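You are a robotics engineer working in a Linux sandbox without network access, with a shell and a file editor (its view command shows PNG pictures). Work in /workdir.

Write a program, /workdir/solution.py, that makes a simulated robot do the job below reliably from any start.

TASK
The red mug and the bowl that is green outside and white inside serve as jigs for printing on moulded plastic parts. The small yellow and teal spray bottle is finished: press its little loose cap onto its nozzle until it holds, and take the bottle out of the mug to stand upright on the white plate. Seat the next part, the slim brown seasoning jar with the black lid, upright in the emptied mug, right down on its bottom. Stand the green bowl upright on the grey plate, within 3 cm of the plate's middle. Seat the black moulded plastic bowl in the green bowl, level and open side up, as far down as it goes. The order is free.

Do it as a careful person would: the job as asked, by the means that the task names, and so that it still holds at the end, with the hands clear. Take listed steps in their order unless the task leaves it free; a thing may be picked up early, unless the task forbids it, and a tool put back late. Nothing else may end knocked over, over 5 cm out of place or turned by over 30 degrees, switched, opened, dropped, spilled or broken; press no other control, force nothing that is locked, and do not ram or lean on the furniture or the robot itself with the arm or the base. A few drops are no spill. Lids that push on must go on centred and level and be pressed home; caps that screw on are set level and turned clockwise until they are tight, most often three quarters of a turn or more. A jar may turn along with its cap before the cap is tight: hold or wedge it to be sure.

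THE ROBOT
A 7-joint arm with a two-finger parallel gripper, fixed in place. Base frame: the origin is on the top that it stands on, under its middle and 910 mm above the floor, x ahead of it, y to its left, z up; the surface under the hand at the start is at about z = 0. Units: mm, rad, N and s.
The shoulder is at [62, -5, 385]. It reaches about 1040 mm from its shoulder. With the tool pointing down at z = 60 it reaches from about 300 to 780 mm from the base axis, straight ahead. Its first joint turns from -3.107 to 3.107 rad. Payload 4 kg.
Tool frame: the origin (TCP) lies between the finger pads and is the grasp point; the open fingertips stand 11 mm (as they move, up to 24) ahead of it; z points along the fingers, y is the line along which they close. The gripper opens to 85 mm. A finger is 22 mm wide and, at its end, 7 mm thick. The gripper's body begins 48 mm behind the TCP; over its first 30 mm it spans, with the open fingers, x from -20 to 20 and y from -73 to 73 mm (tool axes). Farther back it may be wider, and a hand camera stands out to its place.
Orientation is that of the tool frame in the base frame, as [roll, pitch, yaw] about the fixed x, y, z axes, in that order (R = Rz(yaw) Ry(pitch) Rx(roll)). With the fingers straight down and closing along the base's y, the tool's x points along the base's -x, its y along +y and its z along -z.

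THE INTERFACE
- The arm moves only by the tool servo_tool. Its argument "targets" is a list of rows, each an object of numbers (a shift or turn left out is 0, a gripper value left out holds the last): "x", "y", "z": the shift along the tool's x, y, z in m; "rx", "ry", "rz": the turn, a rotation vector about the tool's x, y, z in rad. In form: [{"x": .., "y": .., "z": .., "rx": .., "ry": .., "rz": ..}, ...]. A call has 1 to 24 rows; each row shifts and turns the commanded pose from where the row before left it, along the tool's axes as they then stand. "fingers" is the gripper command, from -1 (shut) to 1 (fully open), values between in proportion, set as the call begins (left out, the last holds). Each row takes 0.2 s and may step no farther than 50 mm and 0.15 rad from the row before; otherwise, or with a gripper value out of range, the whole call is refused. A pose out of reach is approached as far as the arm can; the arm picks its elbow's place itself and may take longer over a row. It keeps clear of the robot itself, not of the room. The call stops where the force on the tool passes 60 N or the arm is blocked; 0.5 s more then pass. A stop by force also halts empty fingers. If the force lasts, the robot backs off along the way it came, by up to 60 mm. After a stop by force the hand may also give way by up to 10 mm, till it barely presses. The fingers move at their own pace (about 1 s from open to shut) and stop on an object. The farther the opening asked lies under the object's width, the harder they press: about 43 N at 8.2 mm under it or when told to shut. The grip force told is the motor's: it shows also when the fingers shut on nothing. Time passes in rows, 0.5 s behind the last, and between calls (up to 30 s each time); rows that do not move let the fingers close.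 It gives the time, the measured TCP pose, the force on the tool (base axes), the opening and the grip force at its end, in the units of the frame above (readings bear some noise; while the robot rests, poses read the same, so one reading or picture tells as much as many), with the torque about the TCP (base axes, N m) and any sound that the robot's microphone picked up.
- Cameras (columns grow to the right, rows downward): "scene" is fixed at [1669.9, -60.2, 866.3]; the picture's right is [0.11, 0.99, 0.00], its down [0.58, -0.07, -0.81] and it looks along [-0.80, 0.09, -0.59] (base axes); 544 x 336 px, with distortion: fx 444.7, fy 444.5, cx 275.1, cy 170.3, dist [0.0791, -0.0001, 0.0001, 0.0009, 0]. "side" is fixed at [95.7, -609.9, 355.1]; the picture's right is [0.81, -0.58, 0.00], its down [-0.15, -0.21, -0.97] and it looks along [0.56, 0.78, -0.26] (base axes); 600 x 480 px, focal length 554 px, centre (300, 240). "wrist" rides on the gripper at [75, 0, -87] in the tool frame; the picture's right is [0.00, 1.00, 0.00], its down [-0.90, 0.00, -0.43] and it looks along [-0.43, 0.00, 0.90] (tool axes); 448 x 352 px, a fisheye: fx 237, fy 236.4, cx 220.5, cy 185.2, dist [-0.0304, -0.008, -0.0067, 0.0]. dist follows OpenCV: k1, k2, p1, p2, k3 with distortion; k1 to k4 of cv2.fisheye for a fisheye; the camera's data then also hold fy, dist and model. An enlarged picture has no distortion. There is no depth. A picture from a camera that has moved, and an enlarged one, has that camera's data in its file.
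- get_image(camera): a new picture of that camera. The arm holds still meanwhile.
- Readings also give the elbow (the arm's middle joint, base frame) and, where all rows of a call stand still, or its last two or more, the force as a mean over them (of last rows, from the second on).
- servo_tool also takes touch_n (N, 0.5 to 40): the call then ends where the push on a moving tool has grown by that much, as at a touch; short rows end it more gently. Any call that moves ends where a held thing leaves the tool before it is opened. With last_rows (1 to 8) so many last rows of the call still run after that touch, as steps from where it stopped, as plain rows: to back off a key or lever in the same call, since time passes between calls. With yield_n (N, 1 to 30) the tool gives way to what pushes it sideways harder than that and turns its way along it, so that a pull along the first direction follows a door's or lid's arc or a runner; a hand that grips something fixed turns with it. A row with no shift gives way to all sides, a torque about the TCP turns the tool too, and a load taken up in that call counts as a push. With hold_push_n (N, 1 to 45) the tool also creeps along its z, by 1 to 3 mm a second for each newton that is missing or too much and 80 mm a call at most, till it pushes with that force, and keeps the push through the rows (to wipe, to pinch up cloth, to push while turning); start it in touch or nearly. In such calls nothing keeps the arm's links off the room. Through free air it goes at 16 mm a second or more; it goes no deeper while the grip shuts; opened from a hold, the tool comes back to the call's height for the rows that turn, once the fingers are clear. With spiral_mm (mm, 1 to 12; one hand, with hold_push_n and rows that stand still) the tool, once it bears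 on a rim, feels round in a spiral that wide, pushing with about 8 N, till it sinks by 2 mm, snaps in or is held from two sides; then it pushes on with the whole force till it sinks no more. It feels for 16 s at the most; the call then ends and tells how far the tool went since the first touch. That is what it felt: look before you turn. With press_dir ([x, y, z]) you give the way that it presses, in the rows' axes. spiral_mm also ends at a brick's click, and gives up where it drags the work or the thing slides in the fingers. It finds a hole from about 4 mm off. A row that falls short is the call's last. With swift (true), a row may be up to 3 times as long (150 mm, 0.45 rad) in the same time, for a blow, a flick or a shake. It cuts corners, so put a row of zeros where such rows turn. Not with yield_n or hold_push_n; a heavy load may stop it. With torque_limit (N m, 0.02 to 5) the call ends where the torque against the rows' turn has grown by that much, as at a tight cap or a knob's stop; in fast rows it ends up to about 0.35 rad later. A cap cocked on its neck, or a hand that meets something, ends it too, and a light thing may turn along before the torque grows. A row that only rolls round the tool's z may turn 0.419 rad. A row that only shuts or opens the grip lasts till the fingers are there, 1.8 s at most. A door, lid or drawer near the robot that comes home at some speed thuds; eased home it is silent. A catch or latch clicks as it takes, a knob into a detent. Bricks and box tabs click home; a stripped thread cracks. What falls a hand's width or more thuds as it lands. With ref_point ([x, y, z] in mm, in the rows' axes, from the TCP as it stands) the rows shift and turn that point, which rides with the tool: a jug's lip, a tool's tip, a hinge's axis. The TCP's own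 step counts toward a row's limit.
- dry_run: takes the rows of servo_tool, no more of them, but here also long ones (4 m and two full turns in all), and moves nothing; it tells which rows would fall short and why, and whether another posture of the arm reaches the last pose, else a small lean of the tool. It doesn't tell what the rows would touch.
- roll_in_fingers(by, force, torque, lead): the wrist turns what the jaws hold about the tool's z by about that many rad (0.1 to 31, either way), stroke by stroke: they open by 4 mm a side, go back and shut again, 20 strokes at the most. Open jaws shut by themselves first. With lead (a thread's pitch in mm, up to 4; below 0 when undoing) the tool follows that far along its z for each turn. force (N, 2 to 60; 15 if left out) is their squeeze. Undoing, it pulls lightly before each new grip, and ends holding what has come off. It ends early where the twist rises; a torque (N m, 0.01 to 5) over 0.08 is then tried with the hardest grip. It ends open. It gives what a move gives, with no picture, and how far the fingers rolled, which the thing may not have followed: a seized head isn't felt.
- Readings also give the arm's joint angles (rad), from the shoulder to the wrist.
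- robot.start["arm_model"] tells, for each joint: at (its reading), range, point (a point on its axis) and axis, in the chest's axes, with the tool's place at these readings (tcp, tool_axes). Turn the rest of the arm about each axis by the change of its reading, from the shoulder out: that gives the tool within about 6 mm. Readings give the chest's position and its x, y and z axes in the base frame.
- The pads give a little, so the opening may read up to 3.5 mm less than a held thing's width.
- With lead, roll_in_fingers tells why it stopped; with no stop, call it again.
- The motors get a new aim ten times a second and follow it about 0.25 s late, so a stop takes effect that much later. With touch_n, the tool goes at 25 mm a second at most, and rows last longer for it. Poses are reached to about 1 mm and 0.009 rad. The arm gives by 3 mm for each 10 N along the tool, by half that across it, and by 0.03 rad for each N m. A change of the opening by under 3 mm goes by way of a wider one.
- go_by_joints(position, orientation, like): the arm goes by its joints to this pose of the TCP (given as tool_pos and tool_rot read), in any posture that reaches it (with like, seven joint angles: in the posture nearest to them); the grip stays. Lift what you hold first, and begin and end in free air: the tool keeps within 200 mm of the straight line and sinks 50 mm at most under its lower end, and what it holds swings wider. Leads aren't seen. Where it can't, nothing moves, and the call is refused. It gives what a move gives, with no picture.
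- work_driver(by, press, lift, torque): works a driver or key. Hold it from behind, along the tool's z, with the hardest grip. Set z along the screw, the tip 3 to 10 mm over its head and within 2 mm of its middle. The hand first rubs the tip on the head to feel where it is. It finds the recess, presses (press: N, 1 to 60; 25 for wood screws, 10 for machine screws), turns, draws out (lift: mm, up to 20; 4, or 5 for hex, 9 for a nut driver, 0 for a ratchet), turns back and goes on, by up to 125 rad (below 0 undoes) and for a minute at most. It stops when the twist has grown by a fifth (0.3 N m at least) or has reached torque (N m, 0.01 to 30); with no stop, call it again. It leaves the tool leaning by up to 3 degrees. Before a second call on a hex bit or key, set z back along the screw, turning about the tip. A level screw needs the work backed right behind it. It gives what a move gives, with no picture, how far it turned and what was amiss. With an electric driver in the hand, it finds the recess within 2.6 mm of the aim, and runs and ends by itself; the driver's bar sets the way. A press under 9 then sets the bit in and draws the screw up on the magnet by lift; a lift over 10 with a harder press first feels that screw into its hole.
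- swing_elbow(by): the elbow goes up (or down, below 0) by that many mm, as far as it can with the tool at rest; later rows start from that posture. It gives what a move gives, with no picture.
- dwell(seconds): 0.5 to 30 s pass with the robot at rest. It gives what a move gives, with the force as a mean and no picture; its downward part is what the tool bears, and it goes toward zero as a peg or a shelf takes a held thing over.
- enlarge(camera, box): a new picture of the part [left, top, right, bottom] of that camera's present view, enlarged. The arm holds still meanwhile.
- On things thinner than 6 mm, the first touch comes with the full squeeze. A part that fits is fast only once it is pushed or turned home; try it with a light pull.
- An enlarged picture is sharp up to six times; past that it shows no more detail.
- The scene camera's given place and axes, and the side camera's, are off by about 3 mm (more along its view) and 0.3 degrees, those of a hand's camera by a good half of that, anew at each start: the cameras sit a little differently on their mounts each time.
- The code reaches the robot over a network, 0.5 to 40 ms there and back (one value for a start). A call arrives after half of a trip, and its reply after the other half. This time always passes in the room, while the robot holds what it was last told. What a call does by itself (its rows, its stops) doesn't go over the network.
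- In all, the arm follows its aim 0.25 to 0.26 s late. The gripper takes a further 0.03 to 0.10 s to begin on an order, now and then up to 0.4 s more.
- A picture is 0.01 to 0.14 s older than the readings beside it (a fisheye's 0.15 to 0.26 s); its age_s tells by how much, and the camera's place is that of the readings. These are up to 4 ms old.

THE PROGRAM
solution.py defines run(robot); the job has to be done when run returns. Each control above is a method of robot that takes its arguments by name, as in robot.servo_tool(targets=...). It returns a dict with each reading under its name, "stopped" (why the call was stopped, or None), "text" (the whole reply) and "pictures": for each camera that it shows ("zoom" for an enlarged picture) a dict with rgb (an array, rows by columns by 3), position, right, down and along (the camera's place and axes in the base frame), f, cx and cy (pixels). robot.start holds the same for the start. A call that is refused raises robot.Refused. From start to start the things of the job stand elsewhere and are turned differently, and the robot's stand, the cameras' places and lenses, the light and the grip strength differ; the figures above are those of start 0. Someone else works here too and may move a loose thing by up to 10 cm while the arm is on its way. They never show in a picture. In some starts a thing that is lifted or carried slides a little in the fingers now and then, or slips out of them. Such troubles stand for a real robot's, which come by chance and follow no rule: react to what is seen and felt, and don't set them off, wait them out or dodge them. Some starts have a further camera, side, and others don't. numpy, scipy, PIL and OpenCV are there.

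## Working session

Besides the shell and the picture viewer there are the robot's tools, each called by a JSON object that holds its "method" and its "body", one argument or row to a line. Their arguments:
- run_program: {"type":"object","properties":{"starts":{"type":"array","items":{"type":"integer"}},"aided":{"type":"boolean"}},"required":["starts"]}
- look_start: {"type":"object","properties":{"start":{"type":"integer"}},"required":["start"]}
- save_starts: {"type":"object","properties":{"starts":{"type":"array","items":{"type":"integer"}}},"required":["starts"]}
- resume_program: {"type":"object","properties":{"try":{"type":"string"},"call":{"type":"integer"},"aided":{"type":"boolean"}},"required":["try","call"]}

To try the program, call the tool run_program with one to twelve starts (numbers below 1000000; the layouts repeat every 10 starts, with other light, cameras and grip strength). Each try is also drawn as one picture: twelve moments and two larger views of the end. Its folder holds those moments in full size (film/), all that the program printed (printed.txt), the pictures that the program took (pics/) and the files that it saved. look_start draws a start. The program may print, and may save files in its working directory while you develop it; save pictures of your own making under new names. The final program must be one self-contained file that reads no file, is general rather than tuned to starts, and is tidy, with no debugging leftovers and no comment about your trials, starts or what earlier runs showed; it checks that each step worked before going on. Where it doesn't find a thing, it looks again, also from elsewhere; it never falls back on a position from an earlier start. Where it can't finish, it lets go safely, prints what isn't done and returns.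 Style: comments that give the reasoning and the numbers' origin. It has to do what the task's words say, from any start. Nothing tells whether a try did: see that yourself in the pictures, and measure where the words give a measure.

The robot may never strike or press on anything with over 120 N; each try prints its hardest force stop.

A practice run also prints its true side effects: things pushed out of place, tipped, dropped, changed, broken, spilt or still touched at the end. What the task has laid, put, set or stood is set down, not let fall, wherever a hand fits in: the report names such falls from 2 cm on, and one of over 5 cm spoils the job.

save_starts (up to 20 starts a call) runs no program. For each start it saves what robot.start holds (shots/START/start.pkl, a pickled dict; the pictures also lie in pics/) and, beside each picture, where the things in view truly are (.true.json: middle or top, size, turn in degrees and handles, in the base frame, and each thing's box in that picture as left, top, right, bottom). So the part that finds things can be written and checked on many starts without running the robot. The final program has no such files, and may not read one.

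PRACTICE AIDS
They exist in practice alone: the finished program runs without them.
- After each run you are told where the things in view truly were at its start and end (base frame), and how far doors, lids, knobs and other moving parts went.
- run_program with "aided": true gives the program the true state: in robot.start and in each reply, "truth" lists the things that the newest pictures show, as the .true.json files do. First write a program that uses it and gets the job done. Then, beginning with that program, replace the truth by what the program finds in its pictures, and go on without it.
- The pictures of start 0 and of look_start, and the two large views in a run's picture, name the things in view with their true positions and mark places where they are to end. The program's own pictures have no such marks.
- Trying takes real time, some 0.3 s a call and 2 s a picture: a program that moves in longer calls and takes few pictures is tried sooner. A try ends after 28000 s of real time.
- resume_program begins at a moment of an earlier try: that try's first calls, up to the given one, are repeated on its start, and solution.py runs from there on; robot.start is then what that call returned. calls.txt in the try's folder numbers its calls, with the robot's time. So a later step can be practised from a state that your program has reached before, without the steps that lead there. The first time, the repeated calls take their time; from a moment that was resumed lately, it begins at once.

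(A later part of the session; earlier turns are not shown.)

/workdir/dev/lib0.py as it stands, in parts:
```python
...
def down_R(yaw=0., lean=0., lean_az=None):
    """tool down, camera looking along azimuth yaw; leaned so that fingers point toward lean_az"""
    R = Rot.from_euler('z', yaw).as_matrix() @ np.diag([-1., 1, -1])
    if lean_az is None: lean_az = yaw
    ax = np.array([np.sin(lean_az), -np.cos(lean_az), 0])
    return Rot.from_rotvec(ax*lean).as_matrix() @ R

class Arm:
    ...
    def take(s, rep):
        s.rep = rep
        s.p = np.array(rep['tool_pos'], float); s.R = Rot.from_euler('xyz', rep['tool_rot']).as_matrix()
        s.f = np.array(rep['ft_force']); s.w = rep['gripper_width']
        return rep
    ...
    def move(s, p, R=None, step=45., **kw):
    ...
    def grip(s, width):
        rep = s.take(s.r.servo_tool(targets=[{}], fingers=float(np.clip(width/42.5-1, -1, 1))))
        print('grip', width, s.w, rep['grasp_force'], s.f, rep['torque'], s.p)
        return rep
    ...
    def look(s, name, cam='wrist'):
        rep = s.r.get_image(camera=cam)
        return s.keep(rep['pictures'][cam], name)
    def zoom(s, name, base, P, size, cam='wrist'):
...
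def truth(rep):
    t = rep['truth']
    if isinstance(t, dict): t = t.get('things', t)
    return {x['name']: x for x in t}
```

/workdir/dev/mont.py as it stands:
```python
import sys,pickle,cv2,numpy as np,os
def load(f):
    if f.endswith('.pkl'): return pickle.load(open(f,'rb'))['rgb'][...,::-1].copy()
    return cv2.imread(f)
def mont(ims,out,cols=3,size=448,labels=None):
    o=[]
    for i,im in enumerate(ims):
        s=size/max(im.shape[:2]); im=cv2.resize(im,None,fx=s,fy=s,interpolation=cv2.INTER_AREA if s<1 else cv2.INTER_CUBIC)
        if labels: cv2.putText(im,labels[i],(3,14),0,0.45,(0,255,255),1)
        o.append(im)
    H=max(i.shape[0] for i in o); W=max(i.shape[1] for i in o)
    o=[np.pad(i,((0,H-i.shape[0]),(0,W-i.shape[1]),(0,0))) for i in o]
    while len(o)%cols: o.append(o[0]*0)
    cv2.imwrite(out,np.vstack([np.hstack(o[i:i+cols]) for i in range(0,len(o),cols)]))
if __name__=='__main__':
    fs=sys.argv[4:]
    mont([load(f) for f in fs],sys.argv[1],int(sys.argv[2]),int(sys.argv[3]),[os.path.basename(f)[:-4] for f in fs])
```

View /workdir/pics/a.png

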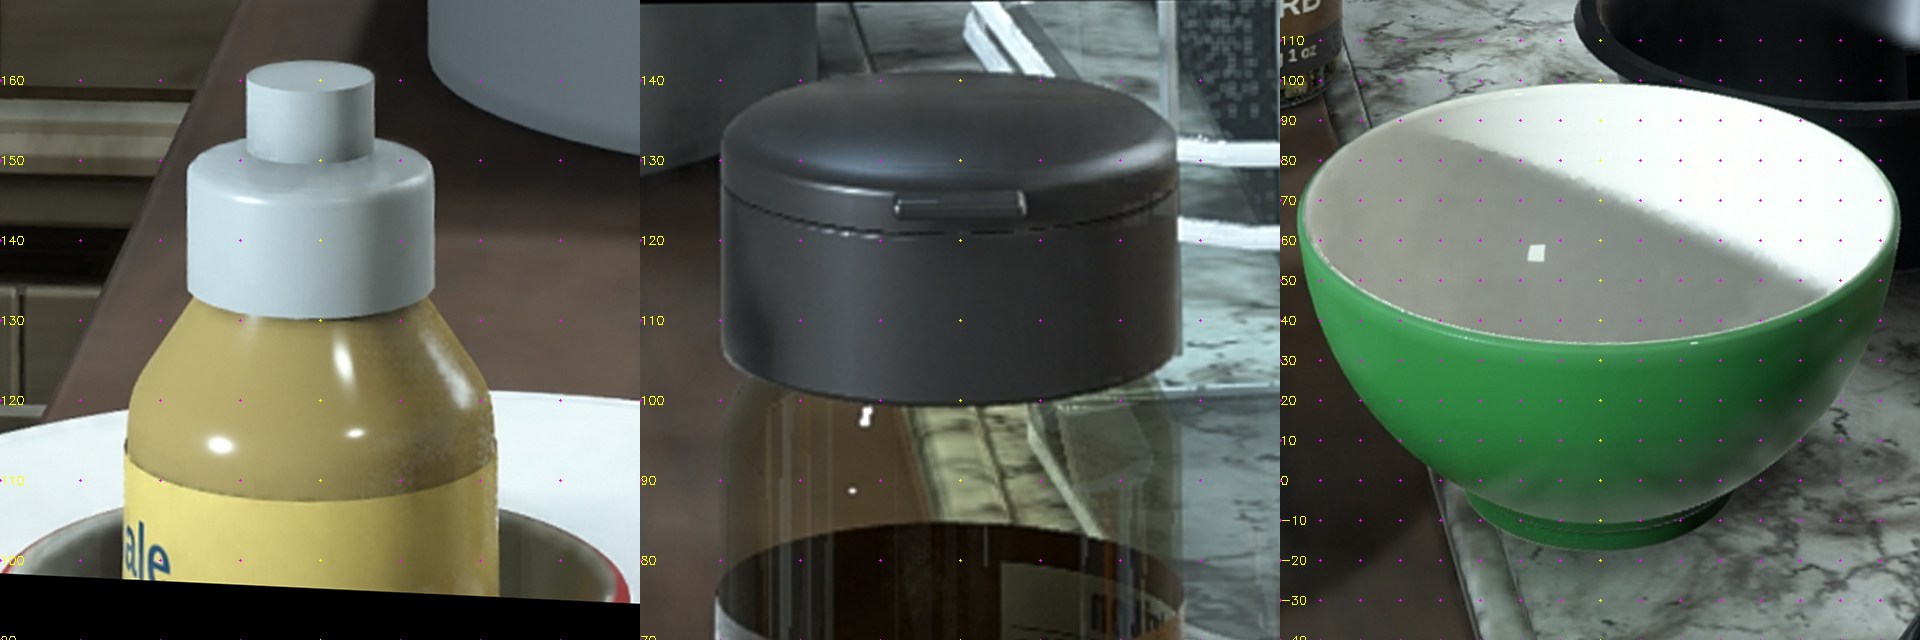

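```bash
cd /workdir/dev; cat >> lib0.py <<'EOF'

def hand(az, lean=0., lean_az=0.):
    """camera side points to azimuth az"""
    return down_R(az+np.pi, lean, lean_az)
EOF
cat > e2.py <<'EOF'
def show(a, tag):
    r=a.rep; print(tag, 't', r['t'], a.p, r['tool_rot'], 'F', a.f, r['torque'], a.w, r['grasp_force'], r['stopped'], [l for l in r['text'].split('\n') if not l.startswith(('t:','tool_','ft_','torque:','gripper_w','grasp_f','joint','elbow','chest'))])
def tr(a, *names):
    T = truth(robot_.get_image(camera='side'))
    for n in names: print('   TRUE', T.get(n))
def run(robot):
    global robot_; robot_ = robot
    a = Arm(robot)
    T = truth(robot.start)
    side = robot.start['pictures']['side']
    R = hand(0)
    a.take(robot.go_by_joints(position=[560, 0, 330], orientation=Rot.from_matrix(R).as_euler('xyz').tolist(), like=[0,0.6,0,1.3,0,1.24,0])); show(a, 'home'); print(a.rep['joint angles'])
    for i in range(2): a.take(robot.servo_tool(targets=[{}])); show(a, 'zero')
    for i in range(3): a.take(robot.servo_tool(targets=[{'x':0.001}])); show(a, 'x1')
    for i in range(2): a.take(robot.servo_tool(targets=[{'y':0.0005}])); show(a, 'y.5')
    a.take(robot.servo_tool(targets=[{'x':0.04}]*3)); show(a, 'x120')
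    for i in range(2): a.take(robot.servo_tool(targets=[{}])); show(a, 'zero')
    a.take(robot.dwell(seconds=2)); show(a, 'dwell')
    a.look('v0')
    c = np.array(T['lid']['centre'])
    R = hand(0)
    a.move([c[0], c[1], 200], R); a.look('v1')
    a.grip(50)
    a.move([c[0], c[1], 90], R); a.move([c[0], c[1], 90], R);  w=a.look('v2'); a.zoom('v2z', w, c+[0,0,16], 70)
    a.move([c[0], c[1], 30], R, touch_n=8); a.move([c[0], c[1], 30], R)
    a.grip(0); show(a, 'grip')
    a.zoom('g0', side, a.p, 120, 'side')
    a.move([c[0], c[1], 215], R)
    b = np.array(T['throat spray bottle']['centre'])
    a.move([b[0], b[1], 215], R); a.move([b[0], b[1], 215], R)
    w=a.look('v3'); a.zoom('v3z', w, a.p-[0,0,35], 110)
    tr(a, 'lid', 'throat spray bottle')
    a.move([b[0], b[1], 195], R)
    a.zoom('g1', side, a.p-[0,0,20], 120, 'side')
    for i in range(16):
        a.take(robot.servo_tool(targets=[{'z':0.002}])); show(a, 'down')
        if a.f[2] > 35: break
    tr(a, 'lid', 'throat spray bottle')
    a.zoom('g2', side, a.p-[0,0,20], 120, 'side')
    for i in range(10):
        a.take(robot.servo_tool(targets=[{'z':-0.002}]+[{}]*3)); show(a, 'up')
    tr(a, 'lid', 'throat spray bottle')
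    a.zoom('g3', side, a.p-[0,0,20], 120, 'side')
EOF
cat lib0.py e2.py > ../solution.py
```

```text
(no output)
```

{"method": "run_program", "body": {
  "starts": [10],
  "aided": true
}}

```text
start 10: the program ran to its end; ended at 57 s after 62 calls; force stops 0; side effects: throat spray/cap is still touched; picture: runs/003_start10/film.png
truly, at the start (base frame, mm): throat spray bottle middle [680.0, -70.0, 83.0], turned 0.0 degrees; small serving plate middle [464.0, -74.0, 13.0], turned 4.0 degrees; seasoning jar middle [582.0, 88.0, 63.0], turned 87.0 degrees; mug middle [680.0, -88.0, 48.0], turned -90.0 degrees; cereal bowl middle [850.0, 150.0, 34.0], turned 0.0 degrees; side plate middle [840.0, -40.0, 10.0], turned 0.0 degrees; black plastic bowl middle [712.0, 257.0, 30.0], turned 0.0 degrees; seasoning jar flip lid middle [582.0, 88.0, 130.0], turned to -0.0 degrees (shut 0.0, open 150.0); lid middle [670.0, 50.0, 16.0], turned 0.0 degrees
truly, at the end (base frame, mm): throat spray bottle middle [677.0, -68.0, 86.0], turned 0.0 degrees; small serving plate middle [464.0, -74.0, 13.0], turned 4.0 degrees; seasoning jar middle [582.0, 88.0, 63.0], turned 87.0 degrees; mug middle [680.0, -88.0, 48.0], turned -90.0 degrees; cereal bowl middle [850.0, 150.0, 34.0], turned 0.0 degrees; side plate middle [840.0, -40.0, 10.0], turned 0.0 degrees; black plastic bowl middle [712.0, 257.0, 30.0], turned 0.0 degrees; lid middle [678.0, -68.0, 169.0], turned 0.0 degrees; seasoning jar flip lid middle [582.0, 88.0, 130.0], turned to -0.0 degrees (shut 0.0, open 150.0); salt canister spout middle [880.0, 279.0, 137.0], turned to -0.0 degrees (shut 0.0, open 60.0); salt canister middle [880.0, 300.0, 69.0], turned 0.0 degrees
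truly, parts that move: seasoning jar flip lid turns from 0 (shut) to 150 (open) degrees: -0 at the start, -0 to -0 on the way, -0 at the end; salt canister spout turns from 0 (shut) to 60 (open) degrees: -0 at the start, -0 to -0 on the way, -0 at the end
ze': [24.0, 24.0, 32.0], 'yaw': 0.0, 'tilt': 1, 'foot_top_z': [150.0, 183.0]}
   TRUE {'name': 'throat spray bottle', 'centre': [681.0, -70.0, 83.0], 'size': [48.0, 48.0, 152.0], 'yaw': 0.0, 'tilt': 1, 'foot_top_z': [7.0, 160.0]}
zoom g2 [169. 197. 255. 284.] (480, 600, 3) {'position': array([1493.9,   11.5,  357. ]), 'right': array([0.0485, 0.9988, 0.    ]), 'down': array([ 0.2368, -0.0115, -0.9715]), 'along': array([-0.9703,  0.0471, -0.2371]), 'f': 3352.4, 'cx': 785.5, 'cy': 237.2, 'age_s': 0.071}
up t 44.7 [682.5 -69.8 179.3] [3.14, -0.009, 0.006] F [-3.9 -0.2 21.9] [0.08, 0.18, 0.02] 23.8 36.9 None ['mean force: [-3.38, -0.05, 20.48]']
up t 46.1 [682.5 -69.4 179.3] [3.136, -0.009, 0.004] F [-2.1 -0.3 16.1] [0.05, 0.28, 0.01] 23.8 37.1 None ['mean force: [-2.64, -0.58, 17.56]']
up t 47.4 [681.9 -69.5 179.1] [3.138, -0.01, 0.006] F [-1.6 -0.4 14.7] [0.02, 0.02, 0.01] 23.8 36.6 None ['mean force: [-1.41, -0.44, 14.17]']
up t 48.7 [682.  -69.3 179.2] [3.138, -0.01, 0.006] F [-1.1 -0.4 11.2] [-0.01, -0.04, -0.01] 23.8 36.8 None ['mean force: [-1.07, 0.0, 12.02]']
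up t 50.0 [681.1 -69.3 179. ] [3.136, -0.014, 0.004] F [0.1 0.  8.2] [-0.03, -0.23, 0.0] 23.8 37.1 None ['mean force: [0.13, -0.36, 8.59]']
up t 51.4 [681.1 -69.3 179. ] [3.138, -0.014, 0.004] F [ 1.  -0.7  4.7] [-0.01, -0.3, -0.04] 23.8 36.8 None ['mean force: [1.33, 0.09, 5.03]']
up t 52.7 [680.8 -69.2 179. ] [3.138, -0.014, 0.004] F [ 2.2 -0.8  2.6] [-0.03, -0.34, -0.03] 23.8 36.9 None ['mean force: [1.31, -0.41, 3.11]']
up t 54.0 [679.5 -68.3 179.2] [3.138, -0.009, 0.003] F [ 1.4 -0.8  2.6] [-0.05, -0.3, -0.07] 23.8 37.3 None ['mean force: [1.07, -0.62, 2.57]']
up t 55.4 [678.8 -68.  179.4] [3.14, 0.003, 0.005] F [-0.1 -0.3 -2.1] [0.0, -0.03, 0.01] 23.8 36.8 None ['mean force: [0.37, -0.1, -0.86]']
up t 56.7 [679.  -68.3 181.7] [3.14, 0.002, 0.005] F [ 0.6  0.1 -2.1] [0.01, -0.01, 0.02] 23.8 36.9 None ['mean force: [0.01, -0.15, -1.94]']
   TRUE {'name': 'lid', 'centre': [678.0, -68.0, 169.0], 'size': [24.0, 24.0, 32.0], 'yaw': 0.0, 'tilt': 1, 'foot_top_z': [153.0, 186.0]}
   TRUE {'name': 'throat spray bottle', 'centre': [677.0, -68.0, 86.0], 'size': [48.0, 48.0, 152.0], 'yaw': 0.0, 'tilt': 1, 'foot_top_z': [9.0, 162.0]}
zoom g3 [170. 195. 256. 282.] (480, 600, 3) {'position': array([1493.9,   11.5,  357. ]), 'right': array([0.0485, 0.9988, 0.    ]), 'down': array([ 0.2368, -0.0115, -0.9715]), 'along': array([-0.9703,  0.0471, -0.2371]), 'f': 3352.4, 'cx': 780.0, 'cy': 248.3, 'age_s': 0.128}
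```

```bash
cd /workdir; d=$(ls -d runs/* | tail -1); grep -v ^zoom $d/printed.txt | cut -c1-260; python3 dev/mont.py pics/a.png 4 448 $d/v0.pkl $d/v2.pkl $d/v3.pkl $d/v3z.pkl $d/g*.pkl
```

```text
home t 7.6 [ 5.604e+02 -1.000e-01  3.296e+02] [3.141, 0.002, -0.003] F [ 0.4  0.3 -0.4] [0.0, -0.04, -0.03] 85.3 0.1 None []
[-0.086, 0.52, -0.134, 1.417, 0.072, 1.21, -0.061]
zero t 8.3 [ 5.603e+02 -1.000e-01  3.295e+02] [3.141, 0.002, -0.003] F [0.1 0.1 0. ] [-0.01, 0.04, -0.01] 85.3 0.1 None ['mean force: [-0.12, 0.2, -0.14]']
zero t 9.1 [ 5.603e+02 -2.000e-01  3.296e+02] [3.141, 0.002, -0.003] F [ 0.4  0.  -0.9] [0.0, -0.02, -0.02] 85.3 0.1 None ['mean force: [-0.26, 0.24, -0.14]']
x1 t 9.8 [5.609e+02 4.000e-01 3.295e+02] [3.141, 0.002, -0.003] F [ 0.5 -1.2  0. ] [0.02, 0.01, 0.02] 85.3 0.1 None []
x1 t 10.5 [5.619e+02 1.000e-01 3.302e+02] [3.141, 0.002, -0.003] F [0.2 0.  0. ] [-0.01, 0.03, 0.0] 85.3 0.1 None []
x1 t 11.2 [ 5.631e+02 -1.000e-01  3.307e+02] [3.141, 0.002, -0.003] F [-0.5 -0.3 -0.2] [0.0, 0.02, -0.02] 85.3 0.0 None []
y.5 t 12.0 [562.3  -0.6 330.8] [-3.142, 0.002, -0.005] F [-0.4  0.3 -0.4] [-0.02, 0.0, -0.02] 85.3 0.1 None []
y.5 t 12.7 [562.7  -1.5 329.8] [-3.142, 0.002, -0.005] F [ 0.4 -0.6  0.5] [0.02, 0.01, -0.01] 85.3 0.1 None []
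x120 t 13.8 [681.1  -3.2 331.3] [3.141, 0.005, -0.005] F [ 0.6  0.3 -0.6] [0.01, 0.0, -0.01] 85.3 0.2 None []
zero t 14.6 [681.   -3.1 331.3] [3.141, 0.002, -0.005] F [-0.3  0.1 -0.5] [-0.01, 0.0, 0.04] 85.3 0.1 None ['mean force: [-0.21, -0.04, -0.07]']
zero t 15.3 [681.   -3.  331.4] [3.141, 0.002, -0.005] F [-0.6  0.4  0.3] [-0.03, 0.02, -0.03] 85.3 0.1 None ['mean force: [-0.35, -0.17, 0.0]']
dwell t 17.8 [681.   -3.1 331.3] [3.141, 0.002, -0.005] F [ 0.2  0.4 -0.1] [-0.01, 0.03, -0.04] 85.3 0.0 None ['mean force: [-0.03, 0.13, -0.16]']
move [670.  50. 200.] err [ 0.   0.3 -1.4] rot [-0.002 -0.     0.003] F [ 0.4 -0.2  0. ] T [-0.01, 0.0, 0.0] w 85.3 0.1 None [] q [0.037, 0.906, -0.096, 1.122, 0.086, 1.119, -0.131]
grip 50 50.4 0.2 [-0.1  0.5  0.2] [0.0, 0.06, 0.02] [669.6  50.4 198.1]
move [670.  50.  90.] err [4.8 2.4 0.8] rot [-0.    -0.002  0.003] F [ 0.6 -0.6  0.3] T [0.0, 0.04, 0.02] w 50.4 0.0 None [] q [0.045, 1.061, -0.082, 1.164, 0.093, 0.916, -0.138]
move [670.  50.  90.] err [-1.6  0.6  0. ] rot [ 0.    -0.004  0.003] F [-0.4 -0.5 -0.1] T [0.01, -0.01, 0.02] w 50.4 0.0 None [] q [0.042, 1.049, -0.082, 1.199, 0.093, 0.895, -0.138]
move [670.  50.  30.] err [-1.5 -0.7 -0.5] rot [-0.    -0.002 -0.005] F [-0.4 -0.6 -0.1] T [0.03, 0.0, 0.0] w 50.4 0.0 None [] q [0.045, 1.152, -0.072, 1.187, 0.093, 0.805, -0.143]
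move [670.  50.  30.] err [0.5 0.2 0.2] rot [0.007 0.004 0.003] F [-0.7 -0.3  0.8] T [-0.01, -0.03, 0.0] w 50.4 0.0 None [] q [0.038, 1.157, -0.08, 1.169, 0.091, 0.822, -0.129]
grip 0 24.1 36.6 [0.1 0.8 0.7] [0.02, -0.01, 0.02] [670.5  50.1  30.3]
grip t 27.4 [670.5  50.1  30.3] [-3.135, 0.004, 0.003] F [0.1 0.8 0.7] [0.02, -0.01, 0.02] 24.1 36.6 None ['mean force: [-0.32, -0.05, 0.03]']
move [670.  50. 215.] err [ 1.5  0.9 -1.4] rot [-0.001  0.    -0.005] F [ 1.2  0.7 -0.9] T [-0.01, 0.04, 0.01] w 24.1 36.7 None [] q [0.042, 0.892, -0.084, 1.098, 0.073, 1.155, -0.129]
move [680. -70. 215.] err [ 0.3 -2.   2.7] rot [ 0.001 -0.002  0.   ] F [-0.7  0.4 -0.6] T [-0.04, 0.0, 0.01] w 23.8 37.2 None [] q [-0.155, 0.913, -0.087, 1.038, 0.073, 1.19, 0.075]
move [680. -70. 215.] err [-0.5  0.6 -0.2] rot [-0.004 -0.002 -0.002] F [-0.1  0.2 -0.3] T [-0.03, 0.01, 0.01] w 23.8 36.4 None [] q [-0.148, 0.913, -0.084, 1.047, 0.075, 1.182, 0.068]
   TRUE {'name': 'lid', 'centre': [679.0, -69.0, 202.0], 'size': [24.0, 24.0, 32.0], 'yaw': 0.0, 'tilt': 0, 'foot_top_z': [186.0, 218.0]}
   TRUE {'name': 'throat spray bottle', 'centre': [680.0, -70.0, 83.0], 'size': [48.0, 48.0, 152.0], 'yaw': 0.0, 'tilt': 0, 'foot_top_z': [7.0, 159.0]}
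move [680. -70. 195.] err [0.4 0.8 0.9] rot [-0.002 -0.     0.006] F [0.3 0.2 0.4] T [-0.01, 0.0, 0.01] w 23.8 36.8 None [] q [-0.148, 0.937, -0.084, 1.061, 0.077, 1.147, 0.072]
down t 32.4 [680.  -69.2 192.8] [3.14, 0.002, 0.006] F [0.2 0.  0.4] [0.0, 0.01, 0.01] 23.8 36.9 None []
down t 33.2 [680.1 -69.2 190.7] [3.138, 0.002, 0.006] F [0.9 0.4 0.1] [0.01, -0.02, 0.05] 23.8 36.8 None []
down t 33.9 [680.1 -69.5 188.5] [3.138, 0.002, 0.006] F [ 0.8 -0.2  0.5] [0.02, -0.01, 0.0] 23.8 36.7 None []
down t 34.6 [679.8 -69.6 187.6] [3.138, 0.0, 0.006] F [-0.6  0.4  2.5] [0.0, -0.01, 0.03] 23.8 36.6 None []
down t 35.4 [679.8 -69.1 187.6] [3.138, -0.002, 0.003] F [0.1 0.6 5.2] [-0.02, -0.01, 0.01] 23.8 36.2 None []
down t 36.1 [679.7 -69.4 187.5] [3.138, -0.005, 0.004] F [-0.4 -0.3  6.8] [-0.04, -0.04, 0.0] 23.8 37.0 None []
down t 36.8 [679.9 -69.4 187.4] [3.138, -0.007, 0.005] F [-0.6 -0.7  9. ] [-0.03, 0.01, 0.0] 23.8 36.7 None []
down t 37.5 [679.2 -69.3 179.3] [3.14, 0.005, 0.005] F [-1.7 -0.3  0.5] [0.0, 0.11, -0.01] 23.8 36.9 None ['heard: snap']
down t 38.2 [679.9 -69.3 179.3] [3.138, 0.007, 0.005] F [-2.1 -0.5  5.4] [0.04, 0.21, -0.02] 23.8 36.5 None []
down t 39.0 [679.7 -69.1 179.2] [3.138, 0.005, 0.005] F [-2.2 -0.7  7.2] [0.0, 0.29, 0.0] 23.8 37.0 None []
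down t 39.7 [680.3 -69.4 179.3] [3.14, 0.007, 0.006] F [-3.6 -1.1 11.2] [0.06, 0.39, 0.0] 23.8 36.7 None []
down t 40.4 [679.8 -69.4 179.2] [3.14, 0.004, 0.005] F [-2.8 -0.2 11. ] [0.02, 0.29, -0.01] 23.8 37.4 None []
down t 41.1 [680.5 -69.2 179.1] [3.138, 0.003, 0.004] F [-3.7 -0.3 13.7] [-0.02, 0.32, 0.03] 23.8 36.6 None []
down t 41.9 [681.1 -69.5 179.2] [3.138, 0.002, 0.005] F [-2.8  0.2 15.2] [0.01, 0.25, 0.01] 23.8 37.1 None []
down t 42.6 [681.6 -69.1 179.3] [3.136, -0.002, 0.004] F [-3.9 -0.3 20. ] [0.03, 0.32, 0.0] 23.8 36.7 None []
down t 43.3 [682.6 -69.5 179.3] [3.138, -0.005, 0.005] F [-4.4 -0.7 24. ] [0.03, 0.32, 0.04] 23.8 37.4 None []
   TRUE {'name': 'lid', 'centre': [682.0, -69.0, 167.0], 'size': [24.0, 24.0, 32.0], 'yaw': 0.0, 'tilt': 1, 'foot_top_z': [150.0, 183.0]}
   TRUE {'name': 'throat spray bottle', 'centre': [681.0, -70.0, 83.0], 'size': [48.0, 48.0, 152.0], 'yaw': 0.0, 'tilt': 1, 'foot_top_z': [7.0, 160.0]}
up t 44.7 [682.5 -69.8 179.3] [3.14, -0.009, 0.006] F [-3.9 -0.2 21.9] [0.08, 0.18, 0.02] 23.8 36.9 None ['mean force: [-3.38, -0.05, 20.48]']
up t 46.1 [682.5 -69.4 179.3] [3.136, -0.009, 0.004] F [-2.1 -0.3 16.1] [0.05, 0.28, 0.01] 23.8 37.1 None ['mean force: [-2.64, -0.58, 17.56]']
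up t 47.4 [681.9 -69.5 179.1] [3.138, -0.01, 0.006] F [-1.6 -0.4 14.7] [0.02, 0.02, 0.01] 23.8 36.6 None ['mean force: [-1.41, -0.44, 14.17]']
up t 48.7 [682.  -69.3 179.2] [3.138, -0.01, 0.006] F [-1.1 -0.4 11.2] [-0.01, -0.04, -0.01] 23.8 36.8 None ['mean force: [-1.07, 0.0, 12.02]']
up t 50.0 [681.1 -69.3 179. ] [3.136, -0.014, 0.004] F [0.1 0.  8.2] [-0.03, -0.23, 0.0] 23.8 37.1 None ['mean force: [0.13, -0.36, 8.59]']
up t 51.4 [681.1 -69.3 179. ] [3.138, -0.014, 0.004] F [ 1.  -0.7  4.7] [-0.01, -0.3, -0.04] 23.8 36.8 None ['mean force: [1.33, 0.09, 5.03]']
up t 52.7 [680.8 -69.2 179. ] [3.138, -0.014, 0.004] F [ 2.2 -0.8  2.6] [-0.03, -0.34, -0.03] 23.8 36.9 None ['mean force: [1.31, -0.41, 3.11]']
up t 54.0 [679.5 -68.3 179.2] [3.138, -0.009, 0.003] F [ 1.4 -0.8  2.6] [-0.05, -0.3, -0.07] 23.8 37.3 None ['mean force: [1.07, -0.62, 2.57]']
up t 55.4 [678.8 -68.  179.4] [3.14, 0.003, 0.005] F [-0.1 -0.3 -2.1] [0.0, -0.03, 0.01] 23.8 36.8 None ['mean force: [0.37, -0.1, -0.86]']
up t 56.7 [679.  -68.3 181.7] [3.14, 0.002, 0.005] F [ 0.6  0.1 -2.1] [0.01, -0.01, 0.02] 23.8 36.9 None ['mean force: [0.01, -0.15, -1.94]']
   TRUE {'name': 'lid', 'centre': [678.0, -68.0, 169.0], 'size': [24.0, 24.0, 32.0], 'yaw': 0.0, 'tilt': 1, 'foot_top_z': [153.0, 186.0]}
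   TRUE {'name': 'throat spray bottle', 'centre': [677.0, -68.0, 86.0], 'size': [48.0, 48.0, 152.0], 'yaw': 0.0, 'tilt': 1, 'foot_top_z': [9.0, 162.0]}
```

View /workdir/pics/a.png

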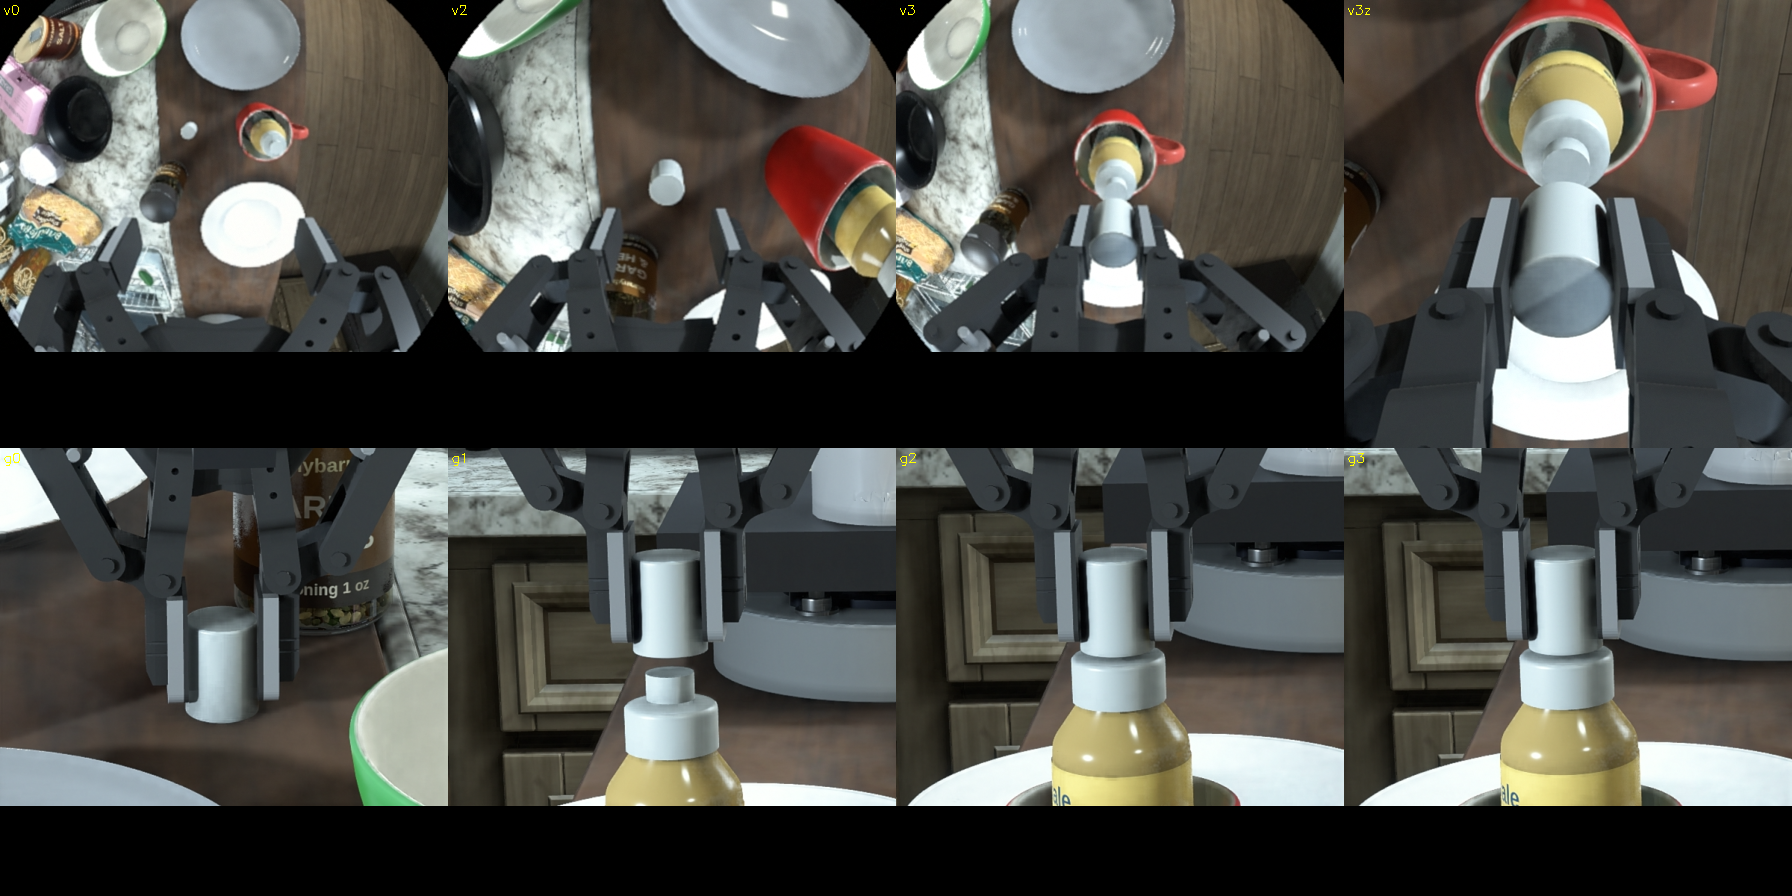

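```bash
cd /workdir/dev; cat >> lib0.py <<'EOF'

class Arm2(Arm):
    def __init__(s, robot):
        Arm.__init__(s, robot); s.cp, s.cR = s.p, s.R
    def rows(s, p, R, step=45., turn=0.14):
        p0, R0 = s.p, s.R; s.p, s.R = s.cp, s.cR
        r = Arm.rows(s, p, R, step, turn); s.p, s.R = p0, R0
        return r
    def move(s, p, R=None, step=45., **kw):
        if R is None: R = s.cR
        p = np.asarray(p, float)
        rows = s.rows(p, R, step)
        for i in range(0, len(rows), 24):
            rep = s.take(s.r.servo_tool(targets=rows[i:i+24], **kw))
            if rep['stopped']: break
        s.cp, s.cR = (s.p, R) if rep['stopped'] else (p, R)
        s.show('move %s err %s rot %s' % (np.round(p,1), np.round(s.p-p,1), np.round(Rot.from_matrix(s.R@R.T).as_rotvec(),3)))
        return rep
    def show(a, tag):
        r=a.rep; print(tag, 'F', a.f, 'w', a.w, r['stopped'] or '', [l for l in r['text'].split('\n') if not l.startswith(('t:','tool_','ft_','torque:','gripper_w','grasp_f','joint','elbow','chest'))] or '', 'q', np.round(r['joint angles'],1))
    def home(s):
        R = hand(0)
        s.take(s.r.go_by_joints(position=[560, 0, 330], orientation=Rot.from_matrix(R).as_euler('xyz').tolist(), like=[0,0.6,0,1.3,0,1.24,0]))
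        s.cp, s.cR = np.array([560.,0,330]), R
    def tr(a, *names, cam='side'):
        T = truth(a.r.get_image(camera=cam))
        for n in names:
            t = T.get(n); print('   TRUE', n, t and (t['centre'], t['tilt'], t['foot_top_z']))
        return T
def rim_R(phi, lean, pitch=0., side=1):
    """pinch at azimuth phi of the rim"""
    e = np.array([np.cos(phi), np.sin(phi), 0]); up = np.array([0,0,1.])
    z = -np.cos(lean)*up - np.sin(lean)*e
    y = side*(np.cos(lean)*e - np.sin(lean)*up)
    return np.column_stack([np.cross(y, z), y, z]) @ Rot.from_euler('y', pitch).as_matrix()
EOF
cat > e3.py <<'EOF'
def run(robot):
    a = Arm2(robot)
    T = truth(robot.start)
    side = robot.start['pictures']['side']
    a.home()
    C = lambda n: np.array(T[n]['centre'][:2]+[0.])
    Z = np.array([0,0,1.])
    g, k, pl = C('cereal bowl'), C('black plastic bowl'), C('side plate')
    phi = np.radians(190); e = np.array([np.cos(phi), np.sin(phi), 0])
    R = rim_R(phi, np.radians(15), 0, -1); print(R.round(2))
    P = g + e*73.5 + Z*66
    a.move(P+Z*150, R, fingers=-0.1); a.look('b0')
    a.move(P-R[:,2]*60, R); a.look('b1')
    a.move(P, R, touch_n=8)
    a.grip(0); a.tr('cereal bowl'); a.zoom('g0', side, g+Z*50, 220, 'side')
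    a.move(P+Z*50, R); a.tr('cereal bowl'); a.look('b2'); a.zoom('g1', side, g+Z*90, 220, 'side')
    phi = np.radians(150); e = np.array([np.cos(phi), np.sin(phi), 0])
    R = rim_R(phi, np.radians(15), 0, -1)
    P = pl + e*73.5 + Z*66
    a.move(P+Z*50, R); a.tr('cereal bowl')
    a.move(P-Z*5, R, touch_n=5); a.tr('cereal bowl')
    a.grip(35); a.tr('cereal bowl')
    a.move(a.cp-R[:,2]*60, R); a.move(a.cp+Z*80, R); T.update(a.tr('cereal bowl')); g = C('cereal bowl')
    phi = np.radians(200); e = np.array([np.cos(phi), np.sin(phi), 0])
    R = rim_R(phi, np.radians(15), 0, -1)
    P = k + e*74 + Z*68
    a.move(P+Z*150, R); a.look('b3')
    a.move(P-R[:,2]*50, R)
    a.move(P, R, touch_n=8)
    a.grip(0); a.tr('black plastic bowl'); a.zoom('g2', side, k+Z*50, 220, 'side')
    a.move(P+Z*110, R); a.tr('black plastic bowl'); a.look('b4')
    phi = np.radians(130); e = np.array([np.cos(phi), np.sin(phi), 0])
    R = rim_R(phi, np.radians(15), 0, -1)
    P = g + e*74 + Z*68
    a.move(P+Z*110, R); a.tr('black plastic bowl'); a.zoom('g3', side, a.p-e*60, 220, 'side'); a.look('b5')
    a.move(P, R, touch_n=3); a.tr('black plastic bowl', 'cereal bowl'); a.zoom('g4', side, a.p-e*60-Z*30, 220, 'side')
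    a.grip(35); a.tr('black plastic bowl', 'cereal bowl')
    a.move(a.cp-R[:,2]*60, R); a.tr('black plastic bowl', 'cereal bowl');  a.zoom('g5', side, g+Z*50, 220, 'side')
EOF
cat lib0.py e3.py > ../solution.py
```

```text
(no output)
```

{"method": "run_program", "body": {
  "starts": [10],
  "aided": true
}}

```text
start 10: the program ran to its end; ended at 45 s after 44 calls; force stops 0; side effects: none; picture: runs/004_start10/film.png
truly, at the start (base frame, mm): throat spray bottle middle [680.0, -70.0, 83.0], turned 0.0 degrees; small serving plate middle [464.0, -74.0, 13.0], turned 4.0 degrees; seasoning jar middle [582.0, 88.0, 63.0], turned 87.0 degrees; mug middle [680.0, -88.0, 48.0], turned -90.0 degrees; cereal bowl middle [850.0, 150.0, 34.0], turned 0.0 degrees; side plate middle [840.0, -40.0, 10.0], turned 0.0 degrees; black plastic bowl middle [712.0, 257.0, 30.0], turned 0.0 degrees; seasoning jar flip lid middle [582.0, 88.0, 130.0], turned to -0.0 degrees (shut 0.0, open 150.0); lid middle [670.0, 50.0, 16.0], turned 0.0 degrees
truly, at the end (base frame, mm): throat spray bottle middle [680.0, -70.0, 83.0], turned 0.0 degrees; small serving plate middle [464.0, -74.0, 13.0], turned 4.0 degrees; seasoning jar middle [582.0, 88.0, 63.0], turned 87.0 degrees; mug middle [680.0, -88.0, 48.0], turned -90.0 degrees; cereal bowl middle [844.0, -37.0, 40.0], turned -42.0 degrees; side plate middle [840.0, -40.0, 10.0], turned 0.0 degrees; black plastic bowl middle [843.0, -37.0, 64.0], turned -67.0 degrees; lid middle [670.0, 50.0, 16.0], turned 0.0 degrees; seasoning jar flip lid middle [582.0, 88.0, 130.0], turned to -0.0 degrees (shut 0.0, open 150.0); salt canister spout middle [880.0, 279.0, 137.0], turned to -0.0 degrees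 (shut 0.0, open 60.0); salt canister middle [880.0, 300.0, 69.0], turned 0.0 degrees; spinach leaf middle [1058.0, 217.0, 63.0], turned -163.0 degrees; spinach leaf middle [1065.0, 218.0, 65.0], turned -166.0 degrees; spinach leaf middle [1073.0, 200.0, 54.0], turned -109.0 degrees; spinach leaf middle [1079.0, 193.0, 67.0], turned 48.0 degrees; spinach leaf middle [1059.0, 226.0, 57.0], turned 28.0 degrees
truly, parts that move: seasoning jar flip lid turns from 0 (shut) to 150 (open) degrees: -0 at the start, -0 to -0 on the way, -0 at the end; salt canister spout turns from 0 (shut) to 60 (open) degrees: -0 at the start, -0 to -0 on the way, -0 at the end; egg carton lid turns from 0 (shut) to 165 (open) degrees: 6.9 at the start, 6.9 to 6.9 on the way, 6.9 at the end
 600, 3) {'position': array([1493.9,   11.5,  357. ]), 'right': array([0.0485, 0.9988, 0.    ]), 'down': array([ 0.2368, -0.0115, -0.9715]), 'along': array([-0.9703,  0.0471, -0.2371]), 'f': 1906.2, 'cx': -169.0, 'cy': -9.4, 'age_s': 0.105}
move [642.5 231.7 178. ] err [ 0.3 -0.6 -2. ] rot [ 0.001 -0.002  0.   ] F [ 0.6 -0.4 -0.6] w 4.4   q [ 0.1  0.9 -0.4  1.4  0.5  0.7  1.1]
   TRUE black plastic bowl ([710.0, 259.0, 135.0], 4, [98.0, 172.0])
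move [792.4  16.7 178. ] err [ 1.8 -0.6 -0.5] rot [ 0.  0. -0.] F [ 1.3 -0.1 -0.5] w 4.4   q [ 0.1  1.1 -0.1  0.7  0.3  1.2  0.5]
   TRUE black plastic bowl ([843.0, -37.0, 135.0], 5, [98.0, 173.0])
zoom g3 [137. 159. 332. 354.] (480, 600, 3) {'position': array([1493.9,   11.5,  357. ]), 'right': array([0.0485, 0.9988, 0.    ]), 'down': array([ 0.2368, -0.0115, -0.9715]), 'along': array([-0.9703,  0.0471, -0.2371]), 'f': 1495.7, 'cx': 461.2, 'cy': 199.4, 'age_s': 0.111}
move [792.4  16.7  68. ] err [ 1.6  0.5 36.6] rot [-0.    -0.006 -0.002] F [-0.8 -0.5  1.1] w 4.4 stopped in row 3: the force on the tool changed by as much as was asked; the commanded pose now lies on the row's line, as far along as the tool got ["stopped in row 3: the force on the tool changed by as much as was asked; the commanded pose now lies on the row's line, as far along as the tool got"] q [ 0.1  1.2 -0.1  0.7  0.3  1.   0.4]
   TRUE black plastic bowl ([843.0, -37.0, 64.0], 4, [28.0, 100.0])
   TRUE cereal bowl ([844.0, -37.0, 40.0], 0, [6.0, 74.0])
zoom g4 [145. 249. 331. 434.] (480, 600, 3) {'position': array([1493.9,   11.5,  357. ]), 'right': array([0.0485, 0.9988, 0.    ]), 'down': array([ 0.2368, -0.0115, -0.9715]), 'along': array([-0.9703,  0.0471, -0.2371]), 'f': 1576.5, 'cx': 460.9, 'cy': -23.4, 'age_s': 0.066}
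grip 35 34.8 0.0 [-0.7  0.3  0.2] [0.03, 0.01, 0.0] [793.7  17.6 104.2]
   TRUE black plastic bowl ([843.0, -37.0, 64.0], 4, [28.0, 99.0])
   TRUE cereal bowl ([844.0, -37.0, 40.0], 0, [6.0, 74.0])
move [784.   29.1 162.6] err [0.9 0.2 1. ] rot [ 0.003 -0.    -0.002] F [0.2 0.8 0. ] w 34.8   q [ 0.1  1.1 -0.1  0.8  0.3  1.1  0.4]
   TRUE black plastic bowl ([843.0, -37.0, 64.0], 4, [28.0, 99.0])
   TRUE cereal bowl ([844.0, -37.0, 40.0], 0, [6.0, 74.0])
zoom g5 [136. 272. 321. 456.] (480, 600, 3) {'position': array([1493.9,   11.5,  357. ]), 'right': array([0.0485, 0.9988, 0.    ]), 'down': array([ 0.2368, -0.0115, -0.9715]), 'along': array([-0.9703,  0.0471, -0.2371]), 'f': 1585.1, 'cx': 486.5, 'cy': -83.5, 'age_s': 0.079}
```

```bash
cd /workdir; d=$(ls -d runs/* | tail -1); grep -v ^zoom $d/printed.txt | cut -c1-260; python3 dev/mont.py pics/a.png 4 448 $d/b*.pkl $d/g*.pkl
```

```text
[[-0.17  0.95  0.25]
 [ 0.98  0.17  0.04]
 [ 0.    0.26 -0.97]]
move [777.6 137.2 216. ] err [-0.3  0.6 -1.7] rot [0.001 0.004 0.004] F [-0.1  1.  -0.4] w 38.5   q [ 0.   1.  -0.5  0.9  0.5  1.   1.3]
move [762.3 134.5 124. ] err [ 0.3  0.4 -0.1] rot [0.004 0.002 0.001] F [-0.7  0.4  0.1] w 38.5   q [ 0.   1.1 -0.4  1.   0.5  0.8  1.3]
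move [777.6 137.2  66. ] err [-1.5  0.5  0.2] rot [0.004 0.002 0.001] F [ 0.  -0.5 -0.3] w 38.3   q [ 0.   1.2 -0.4  1.   0.5  0.8  1.3]
grip 0 10.2 36.7 [-0.9  0.4  2.4] [-0.01, 0.0, -0.02] [776.8 137.7  67.1]
   TRUE cereal bowl ([850.0, 150.0, 34.0], 0, [0.0, 68.0])
move [777.6 137.2 116. ] err [-2.2  0.5  0.5] rot [ 0.003  0.013 -0.   ] F [ 0.3 -0.1 -3.8] w 10.2   q [ 0.   1.2 -0.4  1.   0.5  0.9  1.3]
   TRUE cereal bowl ([847.0, 150.0, 78.0], 4, [38.0, 118.0])
move [776.3  -3.3 116. ] err [-0.1  1.6  2.2] rot [0.005 0.003 0.002] F [ 0.7  0.1 -3.5] w 10.2   q [-0.   1.1 -0.2  1.   0.4  0.9  0.8]
   TRUE cereal bowl ([839.0, -39.0, 80.0], 4, [41.0, 120.0])
move [776.3  -3.3  61. ] err [-0.8  0.7 12.7] rot [ 0.001 -0.006  0.004] F [-0.5  0.1 -1.1] w 10.2 stopped in row 2: the force on the tool changed by as much as was asked; the commanded pose now lies on the row's line, as far along as the tool got ["stopped in
   TRUE cereal bowl ([840.0, -40.0, 40.0], 0, [6.0, 74.0])
grip 35 35.6 0.1 [-0.1  0.6 -0.8] [0.0, -0.01, 0.0] [775.9  -2.6  73.6]
   TRUE cereal bowl ([840.0, -40.0, 40.0], 0, [6.0, 74.0])
move [762.1   5.2 131.7] err [-1.5 -1.  -1.7] rot [-0.002  0.001  0.004] F [-0.4 -0.3 -0.2] w 35.6   q [-0.   1.1 -0.2  1.1  0.4  0.8  0.7]
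move [762.1   5.2 211.7] err [-0.4  0.  -1.8] rot [-0.001  0.002  0.004] F [-0.3  0.1 -1.2] w 35.6   q [-0.   1.  -0.2  1.   0.4  1.   0.8]
   TRUE cereal bowl ([840.0, -40.0, 40.0], 0, [6.0, 74.0])
move [642.5 231.7 218. ] err [ 2.  -0.9 -2.1] rot [ 0.001 -0.004  0.   ] F [-0.1  1.6  0.6] w 35.6   q [ 0.1  0.8 -0.5  1.4  0.5  0.8  1.2]
move [630.3 227.3 116.3] err [ 3.7 -0.3 -1.1] rot [ 0.001 -0.004  0.   ] F [ 0.2  0.3 -0.4] w 35.6   q [ 0.2  0.9 -0.4  1.5  0.6  0.5  1.1]
move [642.5 231.7  68. ] err [ 2.2  1.1 -1.7] rot [ 0.001 -0.002  0.   ] F [ 0.  -1.7 -0.5] w 35.6   q [ 0.2  1.  -0.3  1.5  0.6  0.5  1.1]
grip 0 4.8 33.3 [ 1.  -0.7  2.4] [0.11, -0.36, -0.12] [645.6 232.8  67.8]
   TRUE black plastic bowl ([714.0, 261.0, 30.0], 1, [-1.0, 62.0])
move [642.5 231.7 178. ] err [ 0.3 -0.6 -2. ] rot [ 0.001 -0.002  0.   ] F [ 0.6 -0.4 -0.6] w 4.4   q [ 0.1  0.9 -0.4  1.4  0.5  0.7  1.1]
   TRUE black plastic bowl ([710.0, 259.0, 135.0], 4, [98.0, 172.0])
move [792.4  16.7 178. ] err [ 1.8 -0.6 -0.5] rot [ 0.  0. -0.] F [ 1.3 -0.1 -0.5] w 4.4   q [ 0.1  1.1 -0.1  0.7  0.3  1.2  0.5]
   TRUE black plastic bowl ([843.0, -37.0, 135.0], 5, [98.0, 173.0])
move [792.4  16.7  68. ] err [ 1.6  0.5 36.6] rot [-0.    -0.006 -0.002] F [-0.8 -0.5  1.1] w 4.4 stopped in row 3: the force on the tool changed by as much as was asked; the commanded pose now lies on the row's line, as far along as the tool got ["stopped in 
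   TRUE black plastic bowl ([843.0, -37.0, 64.0], 4, [28.0, 100.0])
   TRUE cereal bowl ([844.0, -37.0, 40.0], 0, [6.0, 74.0])
grip 35 34.8 0.0 [-0.7  0.3  0.2] [0.03, 0.01, 0.0] [793.7  17.6 104.2]
   TRUE black plastic bowl ([843.0, -37.0, 64.0], 4, [28.0, 99.0])
   TRUE cereal bowl ([844.0, -37.0, 40.0], 0, [6.0, 74.0])
move [784.   29.1 162.6] err [0.9 0.2 1. ] rot [ 0.003 -0.    -0.002] F [0.2 0.8 0. ] w 34.8   q [ 0.1  1.1 -0.1  0.8  0.3  1.1  0.4]
   TRUE black plastic bowl ([843.0, -37.0, 64.0], 4, [28.0, 99.0])
   TRUE cereal bowl ([844.0, -37.0, 40.0], 0, [6.0, 74.0])
```

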